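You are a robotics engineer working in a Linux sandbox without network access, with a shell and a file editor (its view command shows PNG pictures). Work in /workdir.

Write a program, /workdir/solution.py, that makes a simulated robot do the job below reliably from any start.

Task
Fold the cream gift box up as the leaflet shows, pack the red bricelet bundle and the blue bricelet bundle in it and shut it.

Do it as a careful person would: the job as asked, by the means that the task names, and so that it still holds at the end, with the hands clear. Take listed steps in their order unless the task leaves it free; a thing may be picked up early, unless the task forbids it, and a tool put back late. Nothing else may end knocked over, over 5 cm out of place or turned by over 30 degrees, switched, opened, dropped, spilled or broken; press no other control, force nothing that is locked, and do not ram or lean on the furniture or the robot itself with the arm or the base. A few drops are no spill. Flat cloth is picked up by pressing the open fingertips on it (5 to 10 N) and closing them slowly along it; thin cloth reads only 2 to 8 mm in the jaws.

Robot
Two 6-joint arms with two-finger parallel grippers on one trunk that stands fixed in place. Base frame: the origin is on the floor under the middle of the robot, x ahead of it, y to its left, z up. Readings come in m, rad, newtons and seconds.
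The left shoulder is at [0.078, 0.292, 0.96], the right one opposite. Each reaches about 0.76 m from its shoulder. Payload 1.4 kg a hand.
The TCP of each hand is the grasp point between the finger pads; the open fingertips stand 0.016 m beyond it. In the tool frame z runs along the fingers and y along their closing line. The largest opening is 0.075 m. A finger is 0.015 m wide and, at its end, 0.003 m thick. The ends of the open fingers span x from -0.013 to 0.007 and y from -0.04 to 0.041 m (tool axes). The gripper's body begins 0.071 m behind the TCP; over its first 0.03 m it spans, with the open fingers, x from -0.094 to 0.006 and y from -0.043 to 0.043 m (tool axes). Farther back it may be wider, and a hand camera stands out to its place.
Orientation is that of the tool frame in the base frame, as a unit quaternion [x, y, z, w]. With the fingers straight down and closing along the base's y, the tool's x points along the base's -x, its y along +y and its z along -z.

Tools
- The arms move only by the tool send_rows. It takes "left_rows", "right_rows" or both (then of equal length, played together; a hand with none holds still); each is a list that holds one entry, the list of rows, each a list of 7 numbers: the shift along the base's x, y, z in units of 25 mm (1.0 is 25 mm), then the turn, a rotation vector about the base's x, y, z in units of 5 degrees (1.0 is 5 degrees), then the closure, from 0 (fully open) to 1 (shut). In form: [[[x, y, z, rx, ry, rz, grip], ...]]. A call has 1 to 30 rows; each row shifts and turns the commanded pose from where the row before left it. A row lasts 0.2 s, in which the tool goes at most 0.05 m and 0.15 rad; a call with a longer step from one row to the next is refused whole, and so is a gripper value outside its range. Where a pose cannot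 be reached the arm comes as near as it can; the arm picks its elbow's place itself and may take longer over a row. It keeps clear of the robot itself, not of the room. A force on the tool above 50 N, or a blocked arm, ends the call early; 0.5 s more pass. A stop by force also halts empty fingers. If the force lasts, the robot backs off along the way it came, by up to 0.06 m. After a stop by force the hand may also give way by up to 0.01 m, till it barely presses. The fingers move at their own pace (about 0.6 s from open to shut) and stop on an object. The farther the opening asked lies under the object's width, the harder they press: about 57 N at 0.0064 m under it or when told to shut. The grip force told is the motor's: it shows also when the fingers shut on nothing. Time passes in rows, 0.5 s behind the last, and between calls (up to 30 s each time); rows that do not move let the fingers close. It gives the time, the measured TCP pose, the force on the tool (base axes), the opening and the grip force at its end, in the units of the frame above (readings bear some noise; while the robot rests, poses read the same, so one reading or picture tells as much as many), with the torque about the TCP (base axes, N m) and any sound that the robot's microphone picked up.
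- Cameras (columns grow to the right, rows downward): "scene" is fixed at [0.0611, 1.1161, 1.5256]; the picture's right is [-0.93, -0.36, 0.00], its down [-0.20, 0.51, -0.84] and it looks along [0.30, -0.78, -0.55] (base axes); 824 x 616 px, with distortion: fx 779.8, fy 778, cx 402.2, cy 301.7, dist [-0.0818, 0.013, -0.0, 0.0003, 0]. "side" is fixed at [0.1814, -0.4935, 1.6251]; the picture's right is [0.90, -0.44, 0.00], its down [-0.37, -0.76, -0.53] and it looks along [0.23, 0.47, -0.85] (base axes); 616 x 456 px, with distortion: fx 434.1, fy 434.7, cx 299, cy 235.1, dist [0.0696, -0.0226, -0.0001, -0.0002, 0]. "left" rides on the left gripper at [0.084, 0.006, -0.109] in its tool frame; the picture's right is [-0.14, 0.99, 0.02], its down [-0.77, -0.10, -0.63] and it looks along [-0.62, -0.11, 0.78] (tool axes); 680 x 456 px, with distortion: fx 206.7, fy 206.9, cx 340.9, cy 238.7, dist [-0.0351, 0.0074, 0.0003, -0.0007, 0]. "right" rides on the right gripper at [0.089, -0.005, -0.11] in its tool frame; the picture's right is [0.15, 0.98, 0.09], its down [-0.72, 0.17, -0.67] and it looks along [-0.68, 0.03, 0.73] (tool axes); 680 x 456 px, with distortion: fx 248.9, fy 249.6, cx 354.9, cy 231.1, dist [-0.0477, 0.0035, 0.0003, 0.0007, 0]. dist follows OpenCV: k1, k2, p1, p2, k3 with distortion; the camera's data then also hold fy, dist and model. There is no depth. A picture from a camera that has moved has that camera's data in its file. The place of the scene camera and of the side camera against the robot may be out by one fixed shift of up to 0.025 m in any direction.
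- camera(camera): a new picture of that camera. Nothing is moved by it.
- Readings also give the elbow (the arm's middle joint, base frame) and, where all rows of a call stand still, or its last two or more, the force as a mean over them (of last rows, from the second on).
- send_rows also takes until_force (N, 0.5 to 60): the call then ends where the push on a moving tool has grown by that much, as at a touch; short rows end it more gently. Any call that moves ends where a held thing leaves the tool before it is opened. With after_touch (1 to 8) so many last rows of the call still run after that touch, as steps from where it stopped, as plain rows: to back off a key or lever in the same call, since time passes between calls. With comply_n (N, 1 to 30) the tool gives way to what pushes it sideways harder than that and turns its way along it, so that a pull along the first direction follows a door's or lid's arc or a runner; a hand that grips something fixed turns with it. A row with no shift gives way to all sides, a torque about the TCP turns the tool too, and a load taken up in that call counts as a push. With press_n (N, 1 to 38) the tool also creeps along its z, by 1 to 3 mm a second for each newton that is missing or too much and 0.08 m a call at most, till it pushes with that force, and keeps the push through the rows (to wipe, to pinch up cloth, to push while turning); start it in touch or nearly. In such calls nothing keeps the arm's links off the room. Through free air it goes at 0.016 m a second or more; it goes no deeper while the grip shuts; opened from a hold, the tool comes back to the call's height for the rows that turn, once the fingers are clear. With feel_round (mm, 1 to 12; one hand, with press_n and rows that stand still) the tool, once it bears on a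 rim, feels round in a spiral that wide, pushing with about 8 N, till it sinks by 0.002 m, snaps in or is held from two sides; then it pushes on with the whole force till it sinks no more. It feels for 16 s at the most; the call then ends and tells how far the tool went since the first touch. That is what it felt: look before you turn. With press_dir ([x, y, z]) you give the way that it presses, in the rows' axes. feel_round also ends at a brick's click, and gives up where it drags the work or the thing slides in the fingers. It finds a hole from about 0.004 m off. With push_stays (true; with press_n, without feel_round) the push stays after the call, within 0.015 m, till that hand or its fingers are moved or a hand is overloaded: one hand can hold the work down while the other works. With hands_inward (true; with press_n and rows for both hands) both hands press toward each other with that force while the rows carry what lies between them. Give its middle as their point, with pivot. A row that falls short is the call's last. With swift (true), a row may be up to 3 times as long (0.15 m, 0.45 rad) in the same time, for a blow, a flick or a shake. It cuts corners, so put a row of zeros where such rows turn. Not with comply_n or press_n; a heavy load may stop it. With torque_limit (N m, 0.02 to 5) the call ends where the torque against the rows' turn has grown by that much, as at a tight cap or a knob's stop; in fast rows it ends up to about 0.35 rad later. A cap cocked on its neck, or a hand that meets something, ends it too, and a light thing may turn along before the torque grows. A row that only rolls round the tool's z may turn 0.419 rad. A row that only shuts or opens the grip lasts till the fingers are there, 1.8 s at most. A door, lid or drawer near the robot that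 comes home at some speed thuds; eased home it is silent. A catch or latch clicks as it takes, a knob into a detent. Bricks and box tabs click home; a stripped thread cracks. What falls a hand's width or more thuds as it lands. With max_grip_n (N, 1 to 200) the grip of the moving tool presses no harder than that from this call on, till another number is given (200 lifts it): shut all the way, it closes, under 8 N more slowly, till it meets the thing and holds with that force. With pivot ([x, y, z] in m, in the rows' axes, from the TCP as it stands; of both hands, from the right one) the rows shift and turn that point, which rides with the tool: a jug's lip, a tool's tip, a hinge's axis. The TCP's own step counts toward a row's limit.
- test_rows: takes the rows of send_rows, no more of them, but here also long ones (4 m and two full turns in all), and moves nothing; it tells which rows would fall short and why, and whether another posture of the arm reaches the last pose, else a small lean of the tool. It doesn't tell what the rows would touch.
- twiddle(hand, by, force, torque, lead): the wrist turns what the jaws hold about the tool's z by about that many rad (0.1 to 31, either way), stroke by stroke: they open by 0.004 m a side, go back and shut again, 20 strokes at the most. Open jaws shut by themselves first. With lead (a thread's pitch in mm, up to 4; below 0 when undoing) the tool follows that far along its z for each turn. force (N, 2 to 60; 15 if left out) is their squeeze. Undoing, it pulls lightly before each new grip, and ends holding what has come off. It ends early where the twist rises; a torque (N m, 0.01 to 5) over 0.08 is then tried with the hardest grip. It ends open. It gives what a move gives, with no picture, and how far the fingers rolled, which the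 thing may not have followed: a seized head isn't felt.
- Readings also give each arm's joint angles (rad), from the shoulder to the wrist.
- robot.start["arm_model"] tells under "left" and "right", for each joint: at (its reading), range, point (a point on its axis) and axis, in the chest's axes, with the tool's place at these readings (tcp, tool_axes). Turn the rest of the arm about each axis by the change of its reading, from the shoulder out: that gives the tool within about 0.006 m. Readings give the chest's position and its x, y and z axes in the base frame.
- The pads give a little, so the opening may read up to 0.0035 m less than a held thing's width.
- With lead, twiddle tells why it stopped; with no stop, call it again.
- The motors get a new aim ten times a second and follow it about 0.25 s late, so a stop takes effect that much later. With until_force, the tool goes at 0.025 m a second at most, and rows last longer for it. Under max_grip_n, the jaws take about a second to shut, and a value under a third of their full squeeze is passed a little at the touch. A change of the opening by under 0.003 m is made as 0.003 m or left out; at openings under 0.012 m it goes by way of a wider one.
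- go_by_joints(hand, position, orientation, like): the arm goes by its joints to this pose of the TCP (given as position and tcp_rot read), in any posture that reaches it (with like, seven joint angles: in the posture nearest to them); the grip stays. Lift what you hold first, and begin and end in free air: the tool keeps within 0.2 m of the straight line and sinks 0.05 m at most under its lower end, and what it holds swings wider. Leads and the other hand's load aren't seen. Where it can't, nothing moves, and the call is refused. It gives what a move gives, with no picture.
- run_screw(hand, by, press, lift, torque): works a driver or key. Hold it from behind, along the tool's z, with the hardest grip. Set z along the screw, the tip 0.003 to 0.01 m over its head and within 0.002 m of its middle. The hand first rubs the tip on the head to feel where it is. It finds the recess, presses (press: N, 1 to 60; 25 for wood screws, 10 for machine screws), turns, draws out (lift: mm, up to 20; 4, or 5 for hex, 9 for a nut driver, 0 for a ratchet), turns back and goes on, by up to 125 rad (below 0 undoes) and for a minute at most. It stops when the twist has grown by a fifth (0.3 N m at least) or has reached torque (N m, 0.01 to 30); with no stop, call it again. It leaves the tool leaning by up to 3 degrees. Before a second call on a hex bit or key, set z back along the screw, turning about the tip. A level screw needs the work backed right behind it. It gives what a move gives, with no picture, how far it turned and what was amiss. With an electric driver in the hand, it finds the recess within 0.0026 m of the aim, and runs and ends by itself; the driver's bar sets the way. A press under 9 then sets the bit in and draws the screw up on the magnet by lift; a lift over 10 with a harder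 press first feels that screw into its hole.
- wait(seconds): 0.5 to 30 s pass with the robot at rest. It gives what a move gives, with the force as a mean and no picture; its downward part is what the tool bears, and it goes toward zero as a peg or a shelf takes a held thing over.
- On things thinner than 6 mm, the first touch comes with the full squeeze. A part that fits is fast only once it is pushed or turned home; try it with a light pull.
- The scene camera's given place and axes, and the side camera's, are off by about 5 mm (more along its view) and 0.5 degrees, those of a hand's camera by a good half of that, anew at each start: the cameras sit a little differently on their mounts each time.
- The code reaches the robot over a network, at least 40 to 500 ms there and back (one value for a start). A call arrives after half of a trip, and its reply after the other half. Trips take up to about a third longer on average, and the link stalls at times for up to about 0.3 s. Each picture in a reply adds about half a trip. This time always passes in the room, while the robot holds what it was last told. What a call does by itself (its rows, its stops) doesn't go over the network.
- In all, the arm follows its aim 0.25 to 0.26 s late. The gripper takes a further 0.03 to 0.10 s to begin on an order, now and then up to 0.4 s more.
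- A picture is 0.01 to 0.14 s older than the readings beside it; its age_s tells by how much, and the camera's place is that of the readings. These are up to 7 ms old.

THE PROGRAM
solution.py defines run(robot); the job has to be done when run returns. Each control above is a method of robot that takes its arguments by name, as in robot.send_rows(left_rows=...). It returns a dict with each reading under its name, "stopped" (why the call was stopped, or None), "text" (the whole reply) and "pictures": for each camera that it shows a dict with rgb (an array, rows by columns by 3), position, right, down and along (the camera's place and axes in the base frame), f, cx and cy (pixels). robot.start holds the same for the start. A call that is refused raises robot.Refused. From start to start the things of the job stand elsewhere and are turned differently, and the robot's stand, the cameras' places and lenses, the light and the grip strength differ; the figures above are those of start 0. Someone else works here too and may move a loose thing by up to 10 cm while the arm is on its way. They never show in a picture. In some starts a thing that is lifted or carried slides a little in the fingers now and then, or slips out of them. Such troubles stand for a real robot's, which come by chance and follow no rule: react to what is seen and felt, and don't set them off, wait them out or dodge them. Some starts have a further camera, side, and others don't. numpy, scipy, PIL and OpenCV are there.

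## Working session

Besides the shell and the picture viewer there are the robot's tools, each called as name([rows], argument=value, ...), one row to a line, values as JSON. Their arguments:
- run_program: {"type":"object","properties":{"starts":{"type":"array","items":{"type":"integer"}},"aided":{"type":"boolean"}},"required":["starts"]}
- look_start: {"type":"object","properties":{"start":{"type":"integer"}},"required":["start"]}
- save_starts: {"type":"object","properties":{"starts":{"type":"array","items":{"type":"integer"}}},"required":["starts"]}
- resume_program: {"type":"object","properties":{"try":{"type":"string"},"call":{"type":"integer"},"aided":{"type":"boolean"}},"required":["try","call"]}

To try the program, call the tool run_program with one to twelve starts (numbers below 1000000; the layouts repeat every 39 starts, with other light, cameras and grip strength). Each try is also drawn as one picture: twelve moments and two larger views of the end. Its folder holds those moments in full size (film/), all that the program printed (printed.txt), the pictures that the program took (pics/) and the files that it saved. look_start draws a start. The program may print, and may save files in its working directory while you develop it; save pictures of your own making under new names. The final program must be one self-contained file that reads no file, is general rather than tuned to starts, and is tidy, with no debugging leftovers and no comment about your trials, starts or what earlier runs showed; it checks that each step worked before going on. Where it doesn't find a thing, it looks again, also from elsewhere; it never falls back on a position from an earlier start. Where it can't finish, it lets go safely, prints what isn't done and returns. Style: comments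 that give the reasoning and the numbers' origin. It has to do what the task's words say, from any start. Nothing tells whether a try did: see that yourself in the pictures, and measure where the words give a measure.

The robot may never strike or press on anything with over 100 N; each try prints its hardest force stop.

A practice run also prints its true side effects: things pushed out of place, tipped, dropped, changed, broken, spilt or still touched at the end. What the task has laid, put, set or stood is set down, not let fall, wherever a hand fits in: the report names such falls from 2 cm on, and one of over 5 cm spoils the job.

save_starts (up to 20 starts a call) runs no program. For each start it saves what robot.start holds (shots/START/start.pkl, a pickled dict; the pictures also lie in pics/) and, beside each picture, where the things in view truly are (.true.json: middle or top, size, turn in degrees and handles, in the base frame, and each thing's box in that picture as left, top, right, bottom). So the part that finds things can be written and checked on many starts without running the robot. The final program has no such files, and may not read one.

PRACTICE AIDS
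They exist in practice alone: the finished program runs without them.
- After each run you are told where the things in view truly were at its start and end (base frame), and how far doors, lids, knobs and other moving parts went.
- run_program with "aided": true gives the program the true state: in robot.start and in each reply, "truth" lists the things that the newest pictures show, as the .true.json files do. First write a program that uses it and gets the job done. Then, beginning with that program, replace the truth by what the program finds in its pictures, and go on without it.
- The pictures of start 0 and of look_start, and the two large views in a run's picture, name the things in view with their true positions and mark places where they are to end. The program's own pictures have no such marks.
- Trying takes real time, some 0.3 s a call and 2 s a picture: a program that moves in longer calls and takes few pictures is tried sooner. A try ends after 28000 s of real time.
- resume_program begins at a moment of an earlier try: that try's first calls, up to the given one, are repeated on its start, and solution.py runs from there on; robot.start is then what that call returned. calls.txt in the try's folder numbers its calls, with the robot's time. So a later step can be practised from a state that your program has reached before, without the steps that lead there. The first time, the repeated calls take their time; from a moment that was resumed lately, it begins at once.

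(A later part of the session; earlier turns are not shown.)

```bash
cd /workdir && wc -l src/*.py && cat src/h_job.py
```

```text
    97 src/a_head.py
   339 src/b_arm.py
   183 src/c_box.py
   348 src/d_see.py
   137 src/e_table.py
   138 src/f_bench.py
   514 src/g_fold.py
   426 src/h_job.py
  2182 total
# --------------------------------------------------------------------------------------
# The job
# --------------------------------------------------------------------------------------

class Step(NamedTuple):
    name: str
    act: object       # makes the moves
    done: object      # tells, after a look, whether they worked
    creases: list     # the creases to measure in that look, with the angles they may have
    poses: list       # (role, tip, axes): the poses that are hardest to reach
    rests: list       # places that need the table under them
    room: np.ndarray  # places that have to be free of other things
    sure: object      # tells whether the creases' angles are better known by feel than by sight


class Planner:
    """Chooses where the box is to lie for each step: it is too long for any one place to do."""

    SHIFT_COST = 0.4   # sliding the box is worth it for this much less strain

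    def __init__(self, bench, steps):
        self.bench, self.steps = bench, steps
        grid = np.array(list(product(span(0.28, 0.56, 0.01), span(-0.32, 0.14, 0.02), span(-30, 30, 5))))
        self.centres = grid * [1, bench.box.way, 0] + UP * bench.table.height
        self.yaws = grid[:, 2]
        self.costs = [self.cost(step, self.centres, self.yaws) for step in steps]

    def placed(self, points, centres, yaws):
        return centres[..., None, :] + np.array(points) @ self.bench.box.axes_at(yaws).swapaxes(-1, -2)

    def cost(self, step, centres, yaws):
        box, table = self.bench.box, self.bench.table
        turns = box.axes_at(yaws)
        cost = 0.1 * (yaws / 30)**2 + (yaws / 28)**4
        for role, tip, axes in step.poses:
            cost += self.bench.hands[role].hand.strain(centres + turns @ tip, turns @ axes * [1, box.way, 1])
        inside = table.inside[map_cells(self.placed(step.rests, centres, yaws))].min(axis=1)
        free = table.free[map_cells(self.placed(step.room, centres, yaws))].min(axis=1)
        return cost + 4 * np.maximum(0, 1 - inside / 0.03)**2 + 10 * np.maximum(0, 1 - free / 0.02)**2

    def plan(self, first):
        """Centre and yaw for each step from `first` on; None for as long as the box may stay."""
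        box = self.bench.box
        centres, yaws = np.vstack([self.centres, box.centre]), np.r_[self.yaws, box.yaw]
        to_go = [np.zeros(len(yaws))]
        for step, cost in zip(self.steps[first:][::-1], self.costs[first:][::-1]):
            cost = np.r_[cost, self.cost(step, centres[-1:], yaws[-1:])]
            to_go.append(cost + np.minimum(to_go[-1], to_go[-1].min() + self.SHIFT_COST))
        choice, plan = -1, []
        for cost in to_go[:0:-1]:
            if cost[choice] > cost.min() + self.SHIFT_COST:
                choice = cost.argmin()
            plan.append((centres[choice], yaws[choice]))
        return plan


class Job(Bench):
    """The steps of the job, and the moving of box and bundles between them."""

    side_taken = 0  # the side of the tray that holds the first bundle

    def list_steps(self):
        """The leaflet's steps, with the packing put in before the lid is shut."""
        box, folds = self.box, Folds(self)
        flat = edge_stations(box.pattern.outline, 0.015)[0] @ box.pattern.outline
        flat = np.vstack([flat, box.pattern.outline])
        walled = flat.copy()
        tray = flat[:, 1] < folds.lid_start + 0.005
        walled[tray, 0] = np.clip(flat[tray, 0], -box.width / 2 - 0.02, box.width / 2 + 0.02)
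        locked = np.maximum(walled, at(-1, -box.depth / 2 - 0.02))
        middles = [NONE, at(0, folds.lid_start + 0.06)]
        steps = []

        def add(name, act, done, creases, poses, rests, room, sure=lambda: False):
            low = [tip for _, tip, _ in poses if tip[2] < 0.02]
            room = np.vstack([room, *rests, *low])
            steps.append(Step(name, act, done, creases, poses, middles + rests, room, sure))

        def felt(name, times=1):
            return lambda: folds.felt[name] >= times

        def add_panel(name, job, bend, least, room):
            def done():
                # Ears that stay bent far back tell best that their wall has gone far enough over.
                seen = box.folds[job.name] >= least and all(box.folds[ear] < -20 or folds.felt[ear] for ear in job.ears)
                # Card on card is hard to see, so a fold that was felt twice counts as it is.
                return folds.felt[job.name] >= (1 if seen else 2)

            # The hand that holds the blank for a far panel may knock the near one back.
            panels = [job.name, (job.name[0], NEAR)] if job.crease.out[0] > 0 else [job.name]
            add(name, partial(folds.fold_over, job, *bend), done,
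                [{panel: span(0, 110, 2)} for panel in panels] + [{ear: span(-60, 30, 5)} for ear in job.ears],
                [(job.role, job.crease.at(job.height, 0), job.axes), (1 - job.role, job.held, job.holding)],
                [job.held, job.crease.at(job.height + 0.02, 0)], room, felt(job.name, 2))

        for side, name in ((NEAR, "near"), (FAR, "far")):
            # From 135 degrees on the ears lie on the blank and have to be bent back: hence 0.75 N m.
            add_panel(f"the {name} side wall up", folds.wall_job(side), (135, 0.75), 84, flat)
        for side, end in ((FAR, 1), (NEAR, 1), (NEAR, -1), (FAR, -1)):
            ear = "back ear" if end > 0 else "front ear", side
            add(f"a {ear[0]} in", partial(folds.ear, side, end), felt(ear), [{ear: span(-60, 99, 3)}],
                [(TRAY, *folds.ear_pose(side, end, angle)) for angle in (10, 165)] + [(LID, *folds.ear_holder())],
                [], walled, felt(ear))
        wall, floor = folds.front_grips()
        front = [{"front": span(0, 72, 6), "rim": span(0, 72, 8)}, {"front": span(0, 72, 2)}, {"rim": span(0, 72, 3)}]
        at_rim = TRAY, folds.rim, astride(0)
        add("the front wall up", folds.bend_front,
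            lambda: box.folds["front"] > 15 and folds.felt["rim"] >= (1 if box.folds["rim"] > 40 else 2), front,
            [(LID, *wall), (LID, *floor), (TRAY, folds.front.at(2 * box.height + 0.03, 0), astride(-45)),
             (TRAY, folds.front.at(1.7 * box.height, 90), astride(-5))], [wall[0]], walled)
        add("the inner wall's tabs home", folds.lock_front, lambda: self.rig.clicks >= 2, [],
            [(LID, *floor), at_rim], [folds.rim], walled)
        lid = [{"back": span(0, 30, 3), "lid": span(-21, 12, 3)}, {"flap": span(0, 120, 2)}]
        add("the back wall up", folds.bend_back, felt("back"), lid,
            [at_rim, (LID, at(0, folds.lid_end + box.height + 0.01), astride(45)),
             (LID, at(0, box.depth / 2, box.height + box.depth), astride(45))], [folds.rim], locked)
        # The flap is left springy, at some 65 degrees: its friction is what keeps the lid shut.
        add_panel("the lid's flap in", folds.flap_job(), (95, 0), 48, locked)
        for side, name in ((NEAR, "near"), (FAR, "far")):
            add_panel(f"the lid's {name} wing in", folds.wing_job(side), (135, 0.3), 86, locked)
        # The filled box is to stand well in from the table's edge.
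        tray = list(box.pattern.panels["floor"].corners)
        for colour in COLOURS:
            add(f"the {colour} bundle packed", partial(self.pack, colour), lambda c=colour: c not in self.bundles, [],
                [(role, at(0.03, 0, 0.06), stance(END[role], END[role] * 10)) for role in (TRAY, LID)], tray, locked)
        add("the lid shut", folds.shut, lambda: box.lid_angle > 175,
            [{"back": span(0, 90, 10), "lid": span(0, 96, 6)}, {"lid": span(0, 96, 1.5)}, {"flap": span(20, 90, 10)}],
            [at_rim, (LID, at(0, folds.lid_end + 0.02), astride(45)),
             (LID, at(0, 0, box.height + 0.07), astride(55)),
             (TRAY, at(0, -box.depth / 2, box.height + 0.1), astride(5))], tray, locked)
        return steps

    def grips(self, centre, yaw):
        """A place for each hand to press on while it slides the box to this pose."""
        box = self.box
        lid_start = box.depth / 2 + box.height
        places = [at(-0.015, 0.01), at(-0.015, lid_start + 0.06)]
        if max(box.folds.values()) < 5:
            places = [at(x, y) for x in (-0.05, 0, 0.05)
                      for y in span(-lid_start - 0.02, lid_start + box.depth, 0.04)]
        places = np.array(places)
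        track = np.array([box.to_base(places), places @ box.axes_at(yaw).T + centre])
        costs = [np.sum(own.hand.strain(track, self.sliding(own.hand))
                        + 20 * (self.table.inside[map_cells(track)] < 0.02), axis=0) for own in self.hands]
        # Side by side, 0.2 m apart, the hands have a good lever and are out of each other's way.
        apart = ((track[:, None, :, 1] - track[:, :, None, 1]) * box.way).min(axis=0)
        lever = norm(places[None] - places[:, None])
        cost = (costs[0][:, None] + costs[1][None] + (np.maximum(0, 0.12 - apart) / 0.05)**2
                + ((lever - 0.22) / 0.1)**2)
        return places[list(np.unravel_index(cost.argmin(), cost.shape))]

    @staticmethod
    def sliding(hand):
        return stance(hand.outward * 0.5 - AHEAD, hand.outward * 32 - AHEAD * 8)

    def next_stage(self, centre, yaw):
        """Poses for one slide toward a goal that keeps the box on the table and off other things."""
        box, table = self.box, self.table
        corners = box.footprint()
        middle = corners.mean(axis=0)
        here, goal = box.to_base(middle), centre + box.axes_at(yaw) @ middle
        direct = here + (goal - here) * min(1, 0.16 / max(norm(goal - here), 1e-6))
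        parts = np.linspace(0, 1, 7)
        best = np.inf, None
        for x, y, share in product(span(-0.08, 0.08, 0.02), span(-0.08, 0.08, 0.02), (1, 0.5, 0)):
            yaws = box.yaw + parts * share * np.clip(yaw - box.yaw, -35, 35)
            middles = here + np.outer(parts, direct + [x, y, 0] - here)
            track = middles[:, None] + (corners - middle) @ box.axes_at(yaws).swapaxes(1, 2)
            free = table.free[map_cells(track)]
            crowding = np.maximum(0, 0.012 - free).sum(axis=1)
            overhang = np.maximum(0, 0.04 - table.inside[map_cells(middles)])
            cost = (norm(middles[-1] - goal) + np.radians(abs(yaw - yaws[-1])) * 0.25
                    + 20 * (crowding.max() - crowding[0] + overhang.max() - overhang[0]))
            if cost < best[0]:
                best = cost, (middles - box.axes_at(yaws) @ middle, yaws, track.reshape(-1, 3))
        return best[1]

    def slide(self, centres, yaws):
        """Press two fingertips on the card and lead it through these poses."""
        box = self.box
        grips = dict(zip((own.hand for own in self.hands), self.grips(centres[-1], yaws[-1])))
        tracks = {hand: centres + box.axes_at(yaws) @ grip for hand, grip in grips.items()}
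        self.rig.deploy({hand: To(track[0] + UP * 0.015, self.sliding(hand), 0.0, over=track[0, 2] + HIGH,
                                  finger=NONE) for hand, track in tracks.items()})
        # The card rubs on the table with about 0.4 of the push.
        self.rig.move({hand: [To(track[0], rows=3), To(push=-UP * 5)]
                       + [To(place, push=unit(place - before) * 2 - UP * 5, rows=3)
                          for before, place in zip(track, track[1:])] for hand, track in tracks.items()})
        # The soft arms fall short by up to a centimetre: aim that much farther.
        for _ in range(3):
            self.rig.move({hand: [To(hand.aim + level(track[-1] - hand.tip), rows=2)] for hand, track in tracks.items()})
        box.centre, box.yaw = centres[-1], yaws[-1]
        self.rig.move({hand: [To(hand.tip, push=NONE, rows=3), To(hand.tip + UP * HIGH)] for hand in tracks})

    def make_ready(self, planner, index):
        """Bring the box to where this step can be done, after moving bundles out of the way."""
        box = self.box
        for rounds in range(12):
            plan = planner.plan(index)
            rooms = [planner.placed(step.room, *pose) for step, pose in zip(planner.steps[index:], plan)]
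            centres, yaws, swept = self.next_stage(*plan[0])
            # The fingers slip a little in each slide; after many, near enough has to do.
            there = (norm(centres[-1] - box.centre) < 0.006 + 0.002 * rounds
                     and abs(yaws[-1] - box.yaw) < 2 + rounds / 2)
            needed = np.vstack([rooms[0], swept])
            if not any(self.put_aside(colour, needed, np.vstack(rooms)) for colour in self.bundles):
                if there:
                    return
                self.slide(centres, yaws)
            self.look()
        raise Setback("the box does not slide to where it is needed")

    @staticmethod
    def swings(bundle, goal):
        """The turns that would lay a bundle like its goal."""
        return wrapped(heading(goal.along) - heading(bundle.along), 180) + np.array([-180, 0, 180])

    def gripping(self, hand, bundle, goal):
        """Strain and axes of the best way to take a bundle across its band, and to lay it at its goal."""
        best = np.inf, None
        ends = np.tile(goal.centre + np.outer([0, HIGH], UP), (3, 1, 1))
        for camera, lean, roll in product((1, -1), span(-28, 28, 7), (-5, 0, 5)):
            # A lean along the bundle leaves the pads flat on its sides; one across it does not.
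            axes = stance(bundle.along * camera, bundle.along * lean + np.cross(UP, bundle.along) * roll)
            laying = hand.strain(ends, (yawed(self.swings(bundle, goal)) @ axes)[:, None]).max(axis=1).min()
            strain = max(hand.strain(bundle.centre[None], axes)[0], laying) + (lean / 45)**2 + abs(roll) / 20
            if strain < best[0]:
                best = strain, axes
        return best

    def nudge(self, hand, bundle, goal):
        """Push a bundle that lies too far out or too close in to a better place, and give that place."""
        home = unit(level(hand.arm.shoulder - bundle.centre))
        best = np.inf, None
        for turn, size in zip((0, 90, 180, 270), (BUNDLE_LENGTH, BUNDLE_WIDTH) * 2):
            way = yawed(turn) @ bundle.along
            stroke = bundle.centre + np.outer([-0.025 - size / 2, 0.075 - size / 2], way) + UP * 0.008
            moved = Bundle(bundle.centre + way * 0.075, bundle.along)
            room = np.minimum(self.table.inside, self.table.free)[map_cells(moved.spine())].min()
            cost = 3 * self.gripping(hand, moved, goal)[0] + 20 * (room < 0.04)
            # With the camera to one side, neither it nor the gripper's body comes low in a lean.
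            for camera, lean in product((1, -1), span(-30, 60, 10)):
                axes = stance(np.cross(UP, home) * camera, home * lean)
                strain = hand.strain(stroke, axes).max() + (lean / 70)**2
                if strain < 2.5 and cost + strain < best[0]:
                    best = cost + strain, (*stroke, way, axes, moved.centre)
        if not best[1]:
            raise Setback("the bundle is out of reach")
        first, last, way, axes, place = best[1]
        # From far off the bundle is not seen exactly: a finger that lands on it tries farther back.
        for back in (0, 0.015, 0.03):
            if not back or hand.tip[2] > first[2] + 0.006:
                hand.move(To(first - way * back + UP * 0.03, axes, 0.0, over=first[2] + 0.06, finger=NONE), speed=0.15)
                hand.move(To(first - way * back), speed=0.03)
                NOTE("rake", best[0], (hand.tip - first) * 1000)
        hand.move(To(last), To(last - way * 0.02), To(last - way * 0.02 + UP * 0.07), speed=0.04)
        return place

    def pick(self, colour, goal):
        """Take a bundle gently, in a way that suits its goal. Gives the hand and the bundle as it lay."""
        place, seen = self.bundles[colour].centre, None
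        for leeway in np.linspace(0.007, 0.012, 6):
            bundle = self.bundles[colour] = seen or self.look_at_bundle(colour, place)
            place, seen = bundle.centre, None
            hand = self.nearer_hand(place)
            self.stand_back(but=hand)
            strain, axes = self.gripping(hand, bundle, goal)
            if strain > 1.2 and not self.in_tray(place):
                place = self.nudge(hand, self.look_at_bundle(colour, place), goal)
                continue
            grip = place + UP * GRIP_HEIGHT
            hand.move(To(grip + UP * 0.07, axes, WIDE, over=grip[2] + HIGH, finger=NONE), To(rows=1), speed=0.15)
            # It may have been moved while the hand was on its way.
            seen = see_bundle(View(self.rig, hand.name), colour, place)
            NOTE("close", *([(seen.centre - place)[:2] * 1000] if seen else []))
            if not seen or norm(seen.centre - place) > leeway or abs(seen.along @ bundle.along) < cos(7):
                continue
            hand.move(To(jaws=BUNDLE_WIDTH + 0.016 if self.in_tray(place) else WIDE), To(grip), speed=0.06)
            hand.move(To(jaws=0.0, rows=1), To(rows=8), max_grip_n=GRIP_FORCE)
            NOTE("grip", hand.opening * 1000)
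            if self.holds(hand):
                return hand, Bundle(level(hand.tip) + UP * place[2], bundle.along)
            self.let_go(hand)
            seen = None
        raise Setback(f"the {colour} bundle could not be taken")

    @staticmethod
    def holds(hand):
        return abs(hand.opening - BUNDLE_WIDTH) < 0.008

    def let_go(self, hand):
        hand.move(To(jaws=BUNDLE_WIDTH + 0.008, rows=1), To(rows=3))
        hand.move(To(level(hand.aim) + UP * (self.table.height + HIGH)), speed=0.05, max_grip_n=200)

    def carry(self, colour, goal):
        """Take a bundle, carry it as low as the box allows, set it down at the goal and let go."""
        hand, bundle = self.pick(colour, goal)
        start, axes = hand.aim, hand.axes
        end = goal.centre + UP * GRIP_HEIGHT
        parts = np.linspace(0, 1, 21)
        path = start + np.outer(parts, end - start)
        strains = {swing: hand.strain(path, yawed(parts * swing) @ axes) for swing in self.swings(bundle, goal)}
        swing = min(strains, key=lambda swing: abs(swing) / 1000 + strains[swing].max() + 3 * strains[swing][-1])
        # Each place on the way has to clear what is within the bundle's reach of it.
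        edges = self.box.to_base(self.box.edges(self.box.frames(self.box.folds))[0][0])
        tops = np.where(norm(level(path[:, None] - edges)) < 0.11, edges[:, 2], self.table.height).max(axis=1)
        path[:, 2] = tops + 0.012 + GRIP_HEIGHT
        way = [To(place, yawed(part * swing) @ axes) for place, part in zip(path, parts)]
        try:
            hand.move(*way, To(rows=1), speed=0.07)
            hand.move(To(hand.aim + 0.8 * level(end - hand.tip)), To(rows=1))
            NOTE("above", hand.opening * 1000)
            hand.move(To(level(hand.aim) + UP * (end[2] - 0.002)), To(rows=1), speed=0.04)
            NOTE("down", hand.opening * 1000)
            if not self.holds(hand):
                raise Setback("the bundle has slipped out of the fingers")
            if hand.tip[2] > end[2] + BUNDLE_HEIGHT / 2:
                raise Setback("the bundle has caught on something")
        except Setback:
            if self.holds(hand):
                self.rig.relax()
                hand.move(To(start, axes, over=path[:, 2].max()), speed=0.05)
            raise
        finally:
            self.bundles[colour] = Bundle(level(hand.tip) + UP * goal.centre[2], goal.along)
            self.let_go(hand)

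    def put_aside(self, colour, needed, later):
        """Move a bundle clear of the places needed now and, if it can be, of those needed later.

        Tells whether it was moved.
        """
        def room_beside(places):
            blocked = covered([self.box.to_base(self.box.pattern.outline)])
            blocked[map_cells(places)] = True
            return clearance_map(cv2.morphologyEx(blocked.astype(np.uint8), cv2.MORPH_CLOSE, np.ones((61, 61)),
                                                  borderType=cv2.BORDER_CONSTANT, borderValue=0) > 0)

        def gap(bundle):
            return norm(level(needed[:, None] - bundle.spine())).min()

        bundle = self.bundles[colour]
        if gap(bundle) > 0.05:
            return False
        hand = self.nearer_hand(bundle.centre)
        others = [other.spine() for name, other in self.bundles.items() if name != colour]
        now = np.minimum.reduce([room_beside(np.vstack([needed, *others])), self.table.inside + 0.02, self.table.free])
        room = 4 * np.minimum(now, 0.065) + np.minimum(np.minimum(now, room_beside(later)), 0.09)
        places = MAP[::3, ::3].reshape(-1, 3) + UP * self.table.height
        reach = norm(level(places - hand.arm.shoulder))
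        places = places[(reach > 0.25) & (reach < 0.48) & (places[:, 0] > 0.27) & (places @ hand.outward > 0)]
        best = -np.inf, None
        for along in yawed(np.arange(0, 180, 15)) @ AHEAD:
            merit = (room[map_cells(Bundle(places, along).spine())].min(axis=1)
                     - 0.05 * norm(places - bundle.centre) + 0.003 * abs(along @ bundle.along))
            if merit.max() > best[0]:
                best = merit.max(), Bundle(places[merit.argmax()], along)
        if gap(best[1]) < gap(bundle) + 0.01:
            return False
        NOTE("aside", best[1].centre[:2] * 1000, gap(best[1]) * 1000)
        self.carry(colour, best[1])
        return True

    def in_tray(self, place):
        return np.all(np.abs(self.box.from_base(place)[:2]) < self.box.pattern.size[:2] / 2)

    def pack(self, colour):
        """Lay a bundle lengthwise in the tray, clear of the side wall where a wing is to go."""
        box = self.box
        hand = self.nearer_hand(self.bundles[colour].centre)
        side = -self.side_taken or (FAR if hand is self.hands[TRAY].hand else NEAR)
        place = at(side * (0.25 * box.width - 0.007), 0.006, CARD)
        self.carry(colour, Bundle(box.to_base(place), box.axes @ Y))
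        seen = self.bundles[colour] = self.look_at_bundle(colour, box.to_base(place))
        # Wings and flap can nudge a bundle by a centimetre; the picture is good to half of that.
        off = np.abs(box.from_base(seen.spine()) - place)
        NOTE("packed", (box.from_base(seen.centre) - place)[:2] * 1000, off[:, 0].max() * 1000)
        if off[:, 0].max() < 0.014 and off[1, 1] < 0.018:
            self.side_taken = side
            del self.bundles[colour]

    def attempt(self, name, action, tries):
        """Try an action till it tells that it has worked; after each failure, free the hands."""
        for again in range(tries):
            try:
                if action(again):
                    return True
                print(f"{name}: not yet as it should be")
            except (Setback, self.rig.robot.Refused) as trouble:
                print(f"{name}: {trouble}")
                self.rig.free_hands(self.table.height + 0.12 if self.table else 0.95)
        return False

    def check(self, step):
        self.look(*[] if step.sure() else step.creases)
        return step.done()

    def do_step(self, planner, index, again):
        step = planner.steps[index]
        if again and self.check(step):
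            return True
        self.make_ready(planner, index)
        step.act()
        return self.check(step)

    def work(self):
        """Do the steps in their order. Gives the names of those that are not done."""
        if not self.attempt("the survey", lambda again: self.survey(), 3):
            return ["all of the job, as the blank and the bundles were not found"]
        planner = Planner(self, self.list_steps())
        steps, index = planner.steps, 0
        while index < len(steps):
            step = steps[index]
            if not (step.done() or self.attempt(step.name, partial(self.do_step, planner, index), 9)):
                break
            # A step may have undone the one before it.
            index += 1 if index == 0 or steps[index - 1].done() else -1
        return [step.name for step in steps[index:]]


def run(robot):
    job = Job(robot)
    undone = job.work()
    with suppress(Setback, robot.Refused):
        job.stand_back()
    print("Not done: " + "; ".join(undone) if undone else "The box is folded, packed and shut.")
```

```bash
cd /workdir && cat src/f_bench.py src/e_table.py
```

```text
# --------------------------------------------------------------------------------------
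# Looking, and moving things about on the table
# --------------------------------------------------------------------------------------

# Poses for pictures, for the left hand and mirrored for the right one: fingertip (x, y, z),
# heading of the camera's side, lean (x, y). The first set, at the height where the hands
# begin, takes in the whole table. The second, with z over the table, spreads over the places
# and leans of the work, so that each joint's error shows.
SURVEY_POSES = [((0.33, 0.48, 0.95), 255, (0, 0)), ((0.42, 0.42, 0.95), 180, (-22, 0)),
                ((0.38, 0.14, 0.95), 180, (-20, 5)), ((0.30, 0.12, 0.95), 90, (0, 5)),
                ((0.30, 0.36, 0.95), 135, (0, 0))]
GAUGE_POSES = [((0.45, 0.28, 0.12), 100, (0, 10)), ((0.44, 0.16, 0.10), 180, (-5, 35)),
               ((0.42, 0.02, 0.10), 90, (-5, 25)), ((0.29, -0.02, 0.12), 90, (0, 15)),
               ((0.35, -0.08, 0.10), 180, (-10, 35)), ((0.38, 0.04, 0.16), 170, (-28, 0)),
               ((0.40, 0.13, 0.14), 235, (-8, -5)), ((0.33, 0.08, 0.14), 55, (0, 0)),
               ((0.32, 0.20, 0.11), 170, (-12, 0))]
COLOURS = ("red", "blue")
TRAY, LID = 0, 1  # the hand at the tray's end of the blank, and the one at the lid's end
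HIGH = 0.085      # a fingertip this far over the table passes over all walls


class Bench:
    """The robot at its table, with what it knows of the box and the bundles."""

    def __init__(self, robot):
        self.rig = Rig(robot)
        self.box = self.table = None
        self.hands = []      # the tray's and the lid's hand, in the frame of the box
        self.bundles = {}    # those that still lie on the table
        self.clarity = 0.35  # how clearly the box's edges showed when it was last found

    def stand_back(self, but=None):
        rests = {hand: AHEAD * 0.3 + hand.outward * 0.42 + UP * 0.95 for hand in self.rig.hands if hand is not but}
        self.rig.deploy({hand: To(rest, stance(-AHEAD), WIDE, over=rest[2], finger=NONE)
                         for hand, rest in rests.items() if norm(hand.aim - rest) > 0.001})

    def tour(self, poses, height=0.0):
        """A picture of each hand's camera from each of these poses."""
        views = []
        for hand in self.rig.hands:
            mirror = AHEAD + hand.outward + UP
            for tip, camera, lean in poses:
                axes = stance(yawed(camera) @ AHEAD * mirror, np.r_[lean, 0] * mirror)
                hand.move(To(tip * mirror + UP * height, axes, over=0), To(rows=1), speed=0.2)
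                views.append(View(self.rig, hand.name))
            self.stand_back()
        return views

    def survey(self):
        """Find the blank; from its outline, its size, the table's height and the arms' errors."""
        rig = self.rig
        self.stand_back()
        fixed = [View(rig, name) for name in ("scene", "side") if name in rig.robot.start["pictures"]]
        views = self.tour(SURVEY_POSES)
        found = find_blank(fixed + views)
        if not found:
            raise Setback("the blank is not to be seen")
        pattern, centre, yaw = found
        views += self.tour(GAUGE_POSES, centre[2])
        # As the blank's size and the arms' errors become known, more pictures come to fit.
        for least in (2, 4, 6):
            sightings, pattern = sight_blank(views, pattern, centre, yaw)
            if any(sum(s.view.hand is hand for s in sightings) < least for hand in rig.hands):
                raise Setback("too few pictures show the blank at one place")
            centre, yaw, scale, scatter = calibrate(rig.hands, sightings, centre, yaw)
            pattern = Pattern(*pattern.size * scale)
        if scatter > 0.005:
            raise Setback("the pictures disagree on the blank's place")
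        for sighting in sight_blank(fixed, pattern, centre, yaw, resize=False)[0]:
            rig.fixed_cameras[sighting.view.name] = sighting.camera(centre, yaw)
        for view in views:
            view.place()
        self.box = Box(pattern, centre, yaw)
        self.hands = [BoxHand(hand, self.box) for hand in rig.hands[::-self.box.way]]
        places = [spot_bundle(views, colour, centre[2], self.in_reach()) for colour in COLOURS]
        self.table = Table(views, self.box, places)
        self.bundles = {colour: self.look_at_bundle(colour, place) for colour, place in zip(COLOURS, places)}
        return True

    def in_reach(self):
        return np.any([norm(level(MAP - hand.arm.shoulder)) < 0.72 for hand in self.rig.hands], axis=0)

    def nearer_hand(self, place):
        return min(self.rig.hands, key=lambda hand: norm(place - hand.arm.shoulder))

    def box_views(self, height):
        """Pictures of the box from two sides, which between them fix every panel's angle."""
        box = self.box
        goals = {}
        # Once all is packed, the tray's hand stays outside the lid's swing.
        for own, y, camera in zip(self.hands, (-0.09 if self.bundles else -0.2, 0.2), (0.4, 4)):
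            hand = own.hand
            tip = box.to_base(LEFT * y) + UP * height
            # Each hand keeps to where it has room, however the box lies.
            sideways = np.clip(tip @ hand.outward, box.to_base(LEFT * 0.055) @ hand.outward + 0.13, 0.45)
            tip = AHEAD * np.clip(tip[0], 0.33, 0.47) + hand.outward * sideways + UP * tip[2]
            axes = stance(hand.outward * camera - AHEAD, hand.outward * 8 - AHEAD * 5)
            goals[hand] = To(tip, axes, 0.0, over=tip[2], finger=NONE)
        self.rig.deploy(goals)
        self.rig.move({hand: [To(rows=1)] for hand in goals})
        self.rig.regain_step()
        return [View(self.rig, name) for name in ("left", "right", *self.rig.fixed_cameras)]

    def look(self, *creases):
        """Find the box again, and with it the angles of these creases (name: angles to try)."""
        for height in (0.14, 0.2):
            tracker = Tracker(self.box, self.box_views(height))
            clarity = tracker.follow(0.03, 8, creases)
            # A model that has caught on the wrong edges is at most 0.7 times as clear as a true one.
            if clarity < 0.85 * self.clarity:
                clarity = tracker.follow(0.14, 40, creases)
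            if clarity > 0.7 * self.clarity:
                self.clarity = max(clarity, 0.3)
                return tracker.views
        self.clarity = max(0.8 * self.clarity, 0.3)
        raise Setback("the box is not where, or not as, it should be")

    def look_at_bundle(self, colour, place):
        """The bundle as a hand sees it from above; if it is gone, it is sought on the whole table."""
        for attempt in range(3):
            if attempt:
                self.stand_back()
                place = spot_bundle(self.tour(SURVEY_POSES), colour, self.table.height,
                                    self.in_reach() & (self.table.inside > 0))
            hand = self.nearer_hand(place)
            self.stand_back(but=hand)
            home = level(hand.arm.shoulder - place)
            # The fingertips stay beyond the bundle, out of the camera's way to it.
            lean = unit(home) * np.interp(norm(home), [0.35, 0.62], [0, 38])
            axes = stance(yawed(25 * attempt * (-1)**attempt) @ home, lean)
            tip = place - axes @ [max(0.02, 0.27 - norm(home)), 0, 0.17]
            hand.move(To(tip, axes, WIDE, over=place[2] + 0.13, finger=NONE), To(rows=1), speed=0.2)
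            bundle = see_bundle(View(self.rig, hand.name), colour, place)
            if bundle:
                return bundle
        raise Setback(f"the {colour} bundle is not to be seen")


# --------------------------------------------------------------------------------------
# The table and the bundles
# --------------------------------------------------------------------------------------

BUNDLE_LENGTH, BUNDLE_WIDTH, BUNDLE_HEIGHT = 0.116, 0.049, 0.025
GRIP_HEIGHT = 0.004  # of the fingertips over the bundle's underside
GRIP_FORCE = 5.0     # soft food is dented from about 7 N


class Bundle(NamedTuple):
    centre: np.ndarray  # under its middle, on what it lies on
    along: np.ndarray

    def spine(self):
        """Points on its middle line; no part of it is more than 0.035 m from them."""
        return self.centre[..., None, :] + self.along[..., None, :] * np.c_[[-0.035, 0, 0.035]]


def clearance_map(blocked):
    """For each map cell, the distance to the nearest blocked one."""
    return cv2.distanceTransform((~blocked).astype(np.uint8), cv2.DIST_L2, 5) * CELL


def covered(polygons):
    """The map cells under these polygons."""
    cells = np.zeros(MAP.shape[:2], np.uint8)
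    for polygon in polygons:
        cv2.fillPoly(cells, [np.column_stack(map_cells(polygon)[::-1]).astype(np.int32)], 1)
    return cells > 0


def median_of(layers, shown):
    """Cell by cell, the median of the layers that show the cell; 0 where none does."""
    layers, shown = np.array(layers), np.array(shown)[..., None]
    ranked = np.sort(np.where(shown, layers, np.inf), axis=0)
    count = shown.sum(axis=0, keepdims=True)
    middle = sum(np.take_along_axis(ranked, rank, axis=0) for rank in ((count - 1) // 2, count // 2))
    return np.where(count > 0, middle / 2, 0)[0].astype(np.float32)


class Table:
    """Maps of how far each place is inside the table's edges, and from what stands on it."""

    def __init__(self, views, box, bundles):
        self.height = box.centre[2]
        images, shown = zip(*(view.from_above(self.height) for view in views))
        # Only what lies at the table's height falls on the same cells in all pictures, so the
        # lines of the floor drop out of the median.
        slopes = median_of([np.dstack(slopes_of(image, own, 1.5)) for image, own in zip(images, shown)],
                           shown)
        # The blank, the bundles and the robot's own foot have edges too.
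        other = (clearance_map(covered([box.to_base(box.pattern.outline)])) < 0.022) | (MAP[..., 0] < 0.15)
        for place in bundles:
            other |= norm(MAP - level(place)) < 0.11
        slopes[other] = 0
        borne = np.array([box.centre, *bundles])
        # The front edge and both ends are square to each other.
        edges = max(([self.edge(slopes, borne, front + turn) for turn in (0, -90, 90)] for front in span(145, 215, 1)),
                    key=lambda edges: sum(votes for votes, _ in edges))
        self.inside = np.min([inside for _, inside in edges], axis=0)
        # Any other clear edge is the foot of something; keep off it and all that is behind it.
        # Wood figure makes steps of up to 4 % a cell, the leaflet's foot of 15 % and more.
        feet = ((norm(slopes) > 0.09) & (self.inside > 0.04) & (np.sum(shown, axis=0) >= 3)
                & (MAP[..., 0] > borne[:, 0].min()))
        feet = cv2.morphologyEx(feet.astype(np.uint8), cv2.MORPH_OPEN, np.ones((2, 2)))
        self.free = clearance_map(np.cumsum(feet, axis=0) > 0)

    @staticmethod
    def edge(slopes, borne, outward):
        """The clearest straight edge that faces this heading, beyond the places borne.

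        Gives its votes and each cell's distance inside it.
        """
        normal = yawed(outward) @ AHEAD
        steps = slopes[..., :3] * normal[0] + slopes[..., 3:] * normal[1]
        distance = MAP @ normal - np.max(borne @ normal)
        cells = distance > 0.03
        strength = norm(steps[cells])**2
        votes = np.bincount(np.rint(distance[cells] / CELL).astype(int), strength / (strength + 0.04**2), minlength=1)
        # It takes a 4 % step along 0.1 m to count; else the table runs on out of the map.
        if votes.max() < 0.5 * 0.1 / CELL:
            return 0, np.full_like(distance, np.inf)
        return votes.max(), votes.argmax() * CELL - distance


def band_colour(log_rgb, colour):
    """How strongly a pixel has the colour of a bundle's band, on the log scale.

    Wood and wafers are reddish too, but have far more green than blue, which the band has not.
    """
    red, green, blue = np.moveaxis(log_rgb, -1, 0)
    return red - 1.6 * green + 0.6 * blue if colour == "red" else blue - red


def spot_bundle(views, colour, height, allowed):
    """The allowed place where the pictures show most of this band's colour."""
    total = count = 0
    for view in views:
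        image, shown = view.from_above(height + BUNDLE_HEIGHT / 2)
        if np.any(shown & allowed):
            strength = band_colour(image, colour)
            strength = np.clip(strength - np.median(strength[shown & allowed]) - 0.3, 0, 1) * shown
            total, count = total + cv2.GaussianBlur(strength, (0, 0), 3), count + shown
    strength = total / np.maximum(count, 3) * allowed
    return MAP.reshape(-1, 3)[strength.argmax()] + UP * height


def see_bundle(view, colour, near):
    """The bundle with this band within 0.12 m of a place, from a close picture; or None."""
    ticks = np.arange(-0.17, 0.17, 0.001)
    grid = near + np.stack(np.meshgrid(ticks, ticks, [0.8 * BUNDLE_HEIGHT], indexing="ij"), -1)[:, :, 0]
    pixels = view.project(grid)
    image, shown = sample(view.log, pixels), view.shows(pixels)
    strength = cv2.GaussianBlur(band_colour(image, colour), (0, 0), 1.5)
    within = shown & (norm(level(grid - near)) < 0.14)
    if not within.any():
        return None
    usual, peak = np.percentile(strength[within], [90, 99.9])
    if peak - usual < 0.2:
        return None
    # The white label parts the band: join patches less than 40 mm apart, and take the largest.
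    band = within & (strength > usual + 0.55 * (peak - usual))
    labels = cv2.connectedComponents(cv2.dilate(band.astype(np.uint8), np.ones((41, 41))))[1]
    band &= labels == np.bincount(labels[band]).argmax()
    points = grid[band]
    # The grooves between the wafers give the direction.
    along_x, along_y = slopes_of(image[..., :2], shown, 1.0)
    close = norm(grid - points.mean(axis=0)) < 0.05
    twice = np.sum(((along_x + 1j * along_y)**2)[close & (norm(grid - points.mean(axis=0)) > 0.03)])
    across = yawed(np.degrees(np.angle(twice)) / 2) @ AHEAD
    along = np.cross(across, UP)
    low, high = np.percentile(points @ np.c_[along, across], [1, 99], axis=0)
    if not (0.015 < (high - low)[0] < 0.06 and abs((high - low)[1] - BUNDLE_WIDTH) < 0.015):
        return None
    return Bundle(np.c_[along, across] @ (low + high) / 2 + UP * near[2], along)
```

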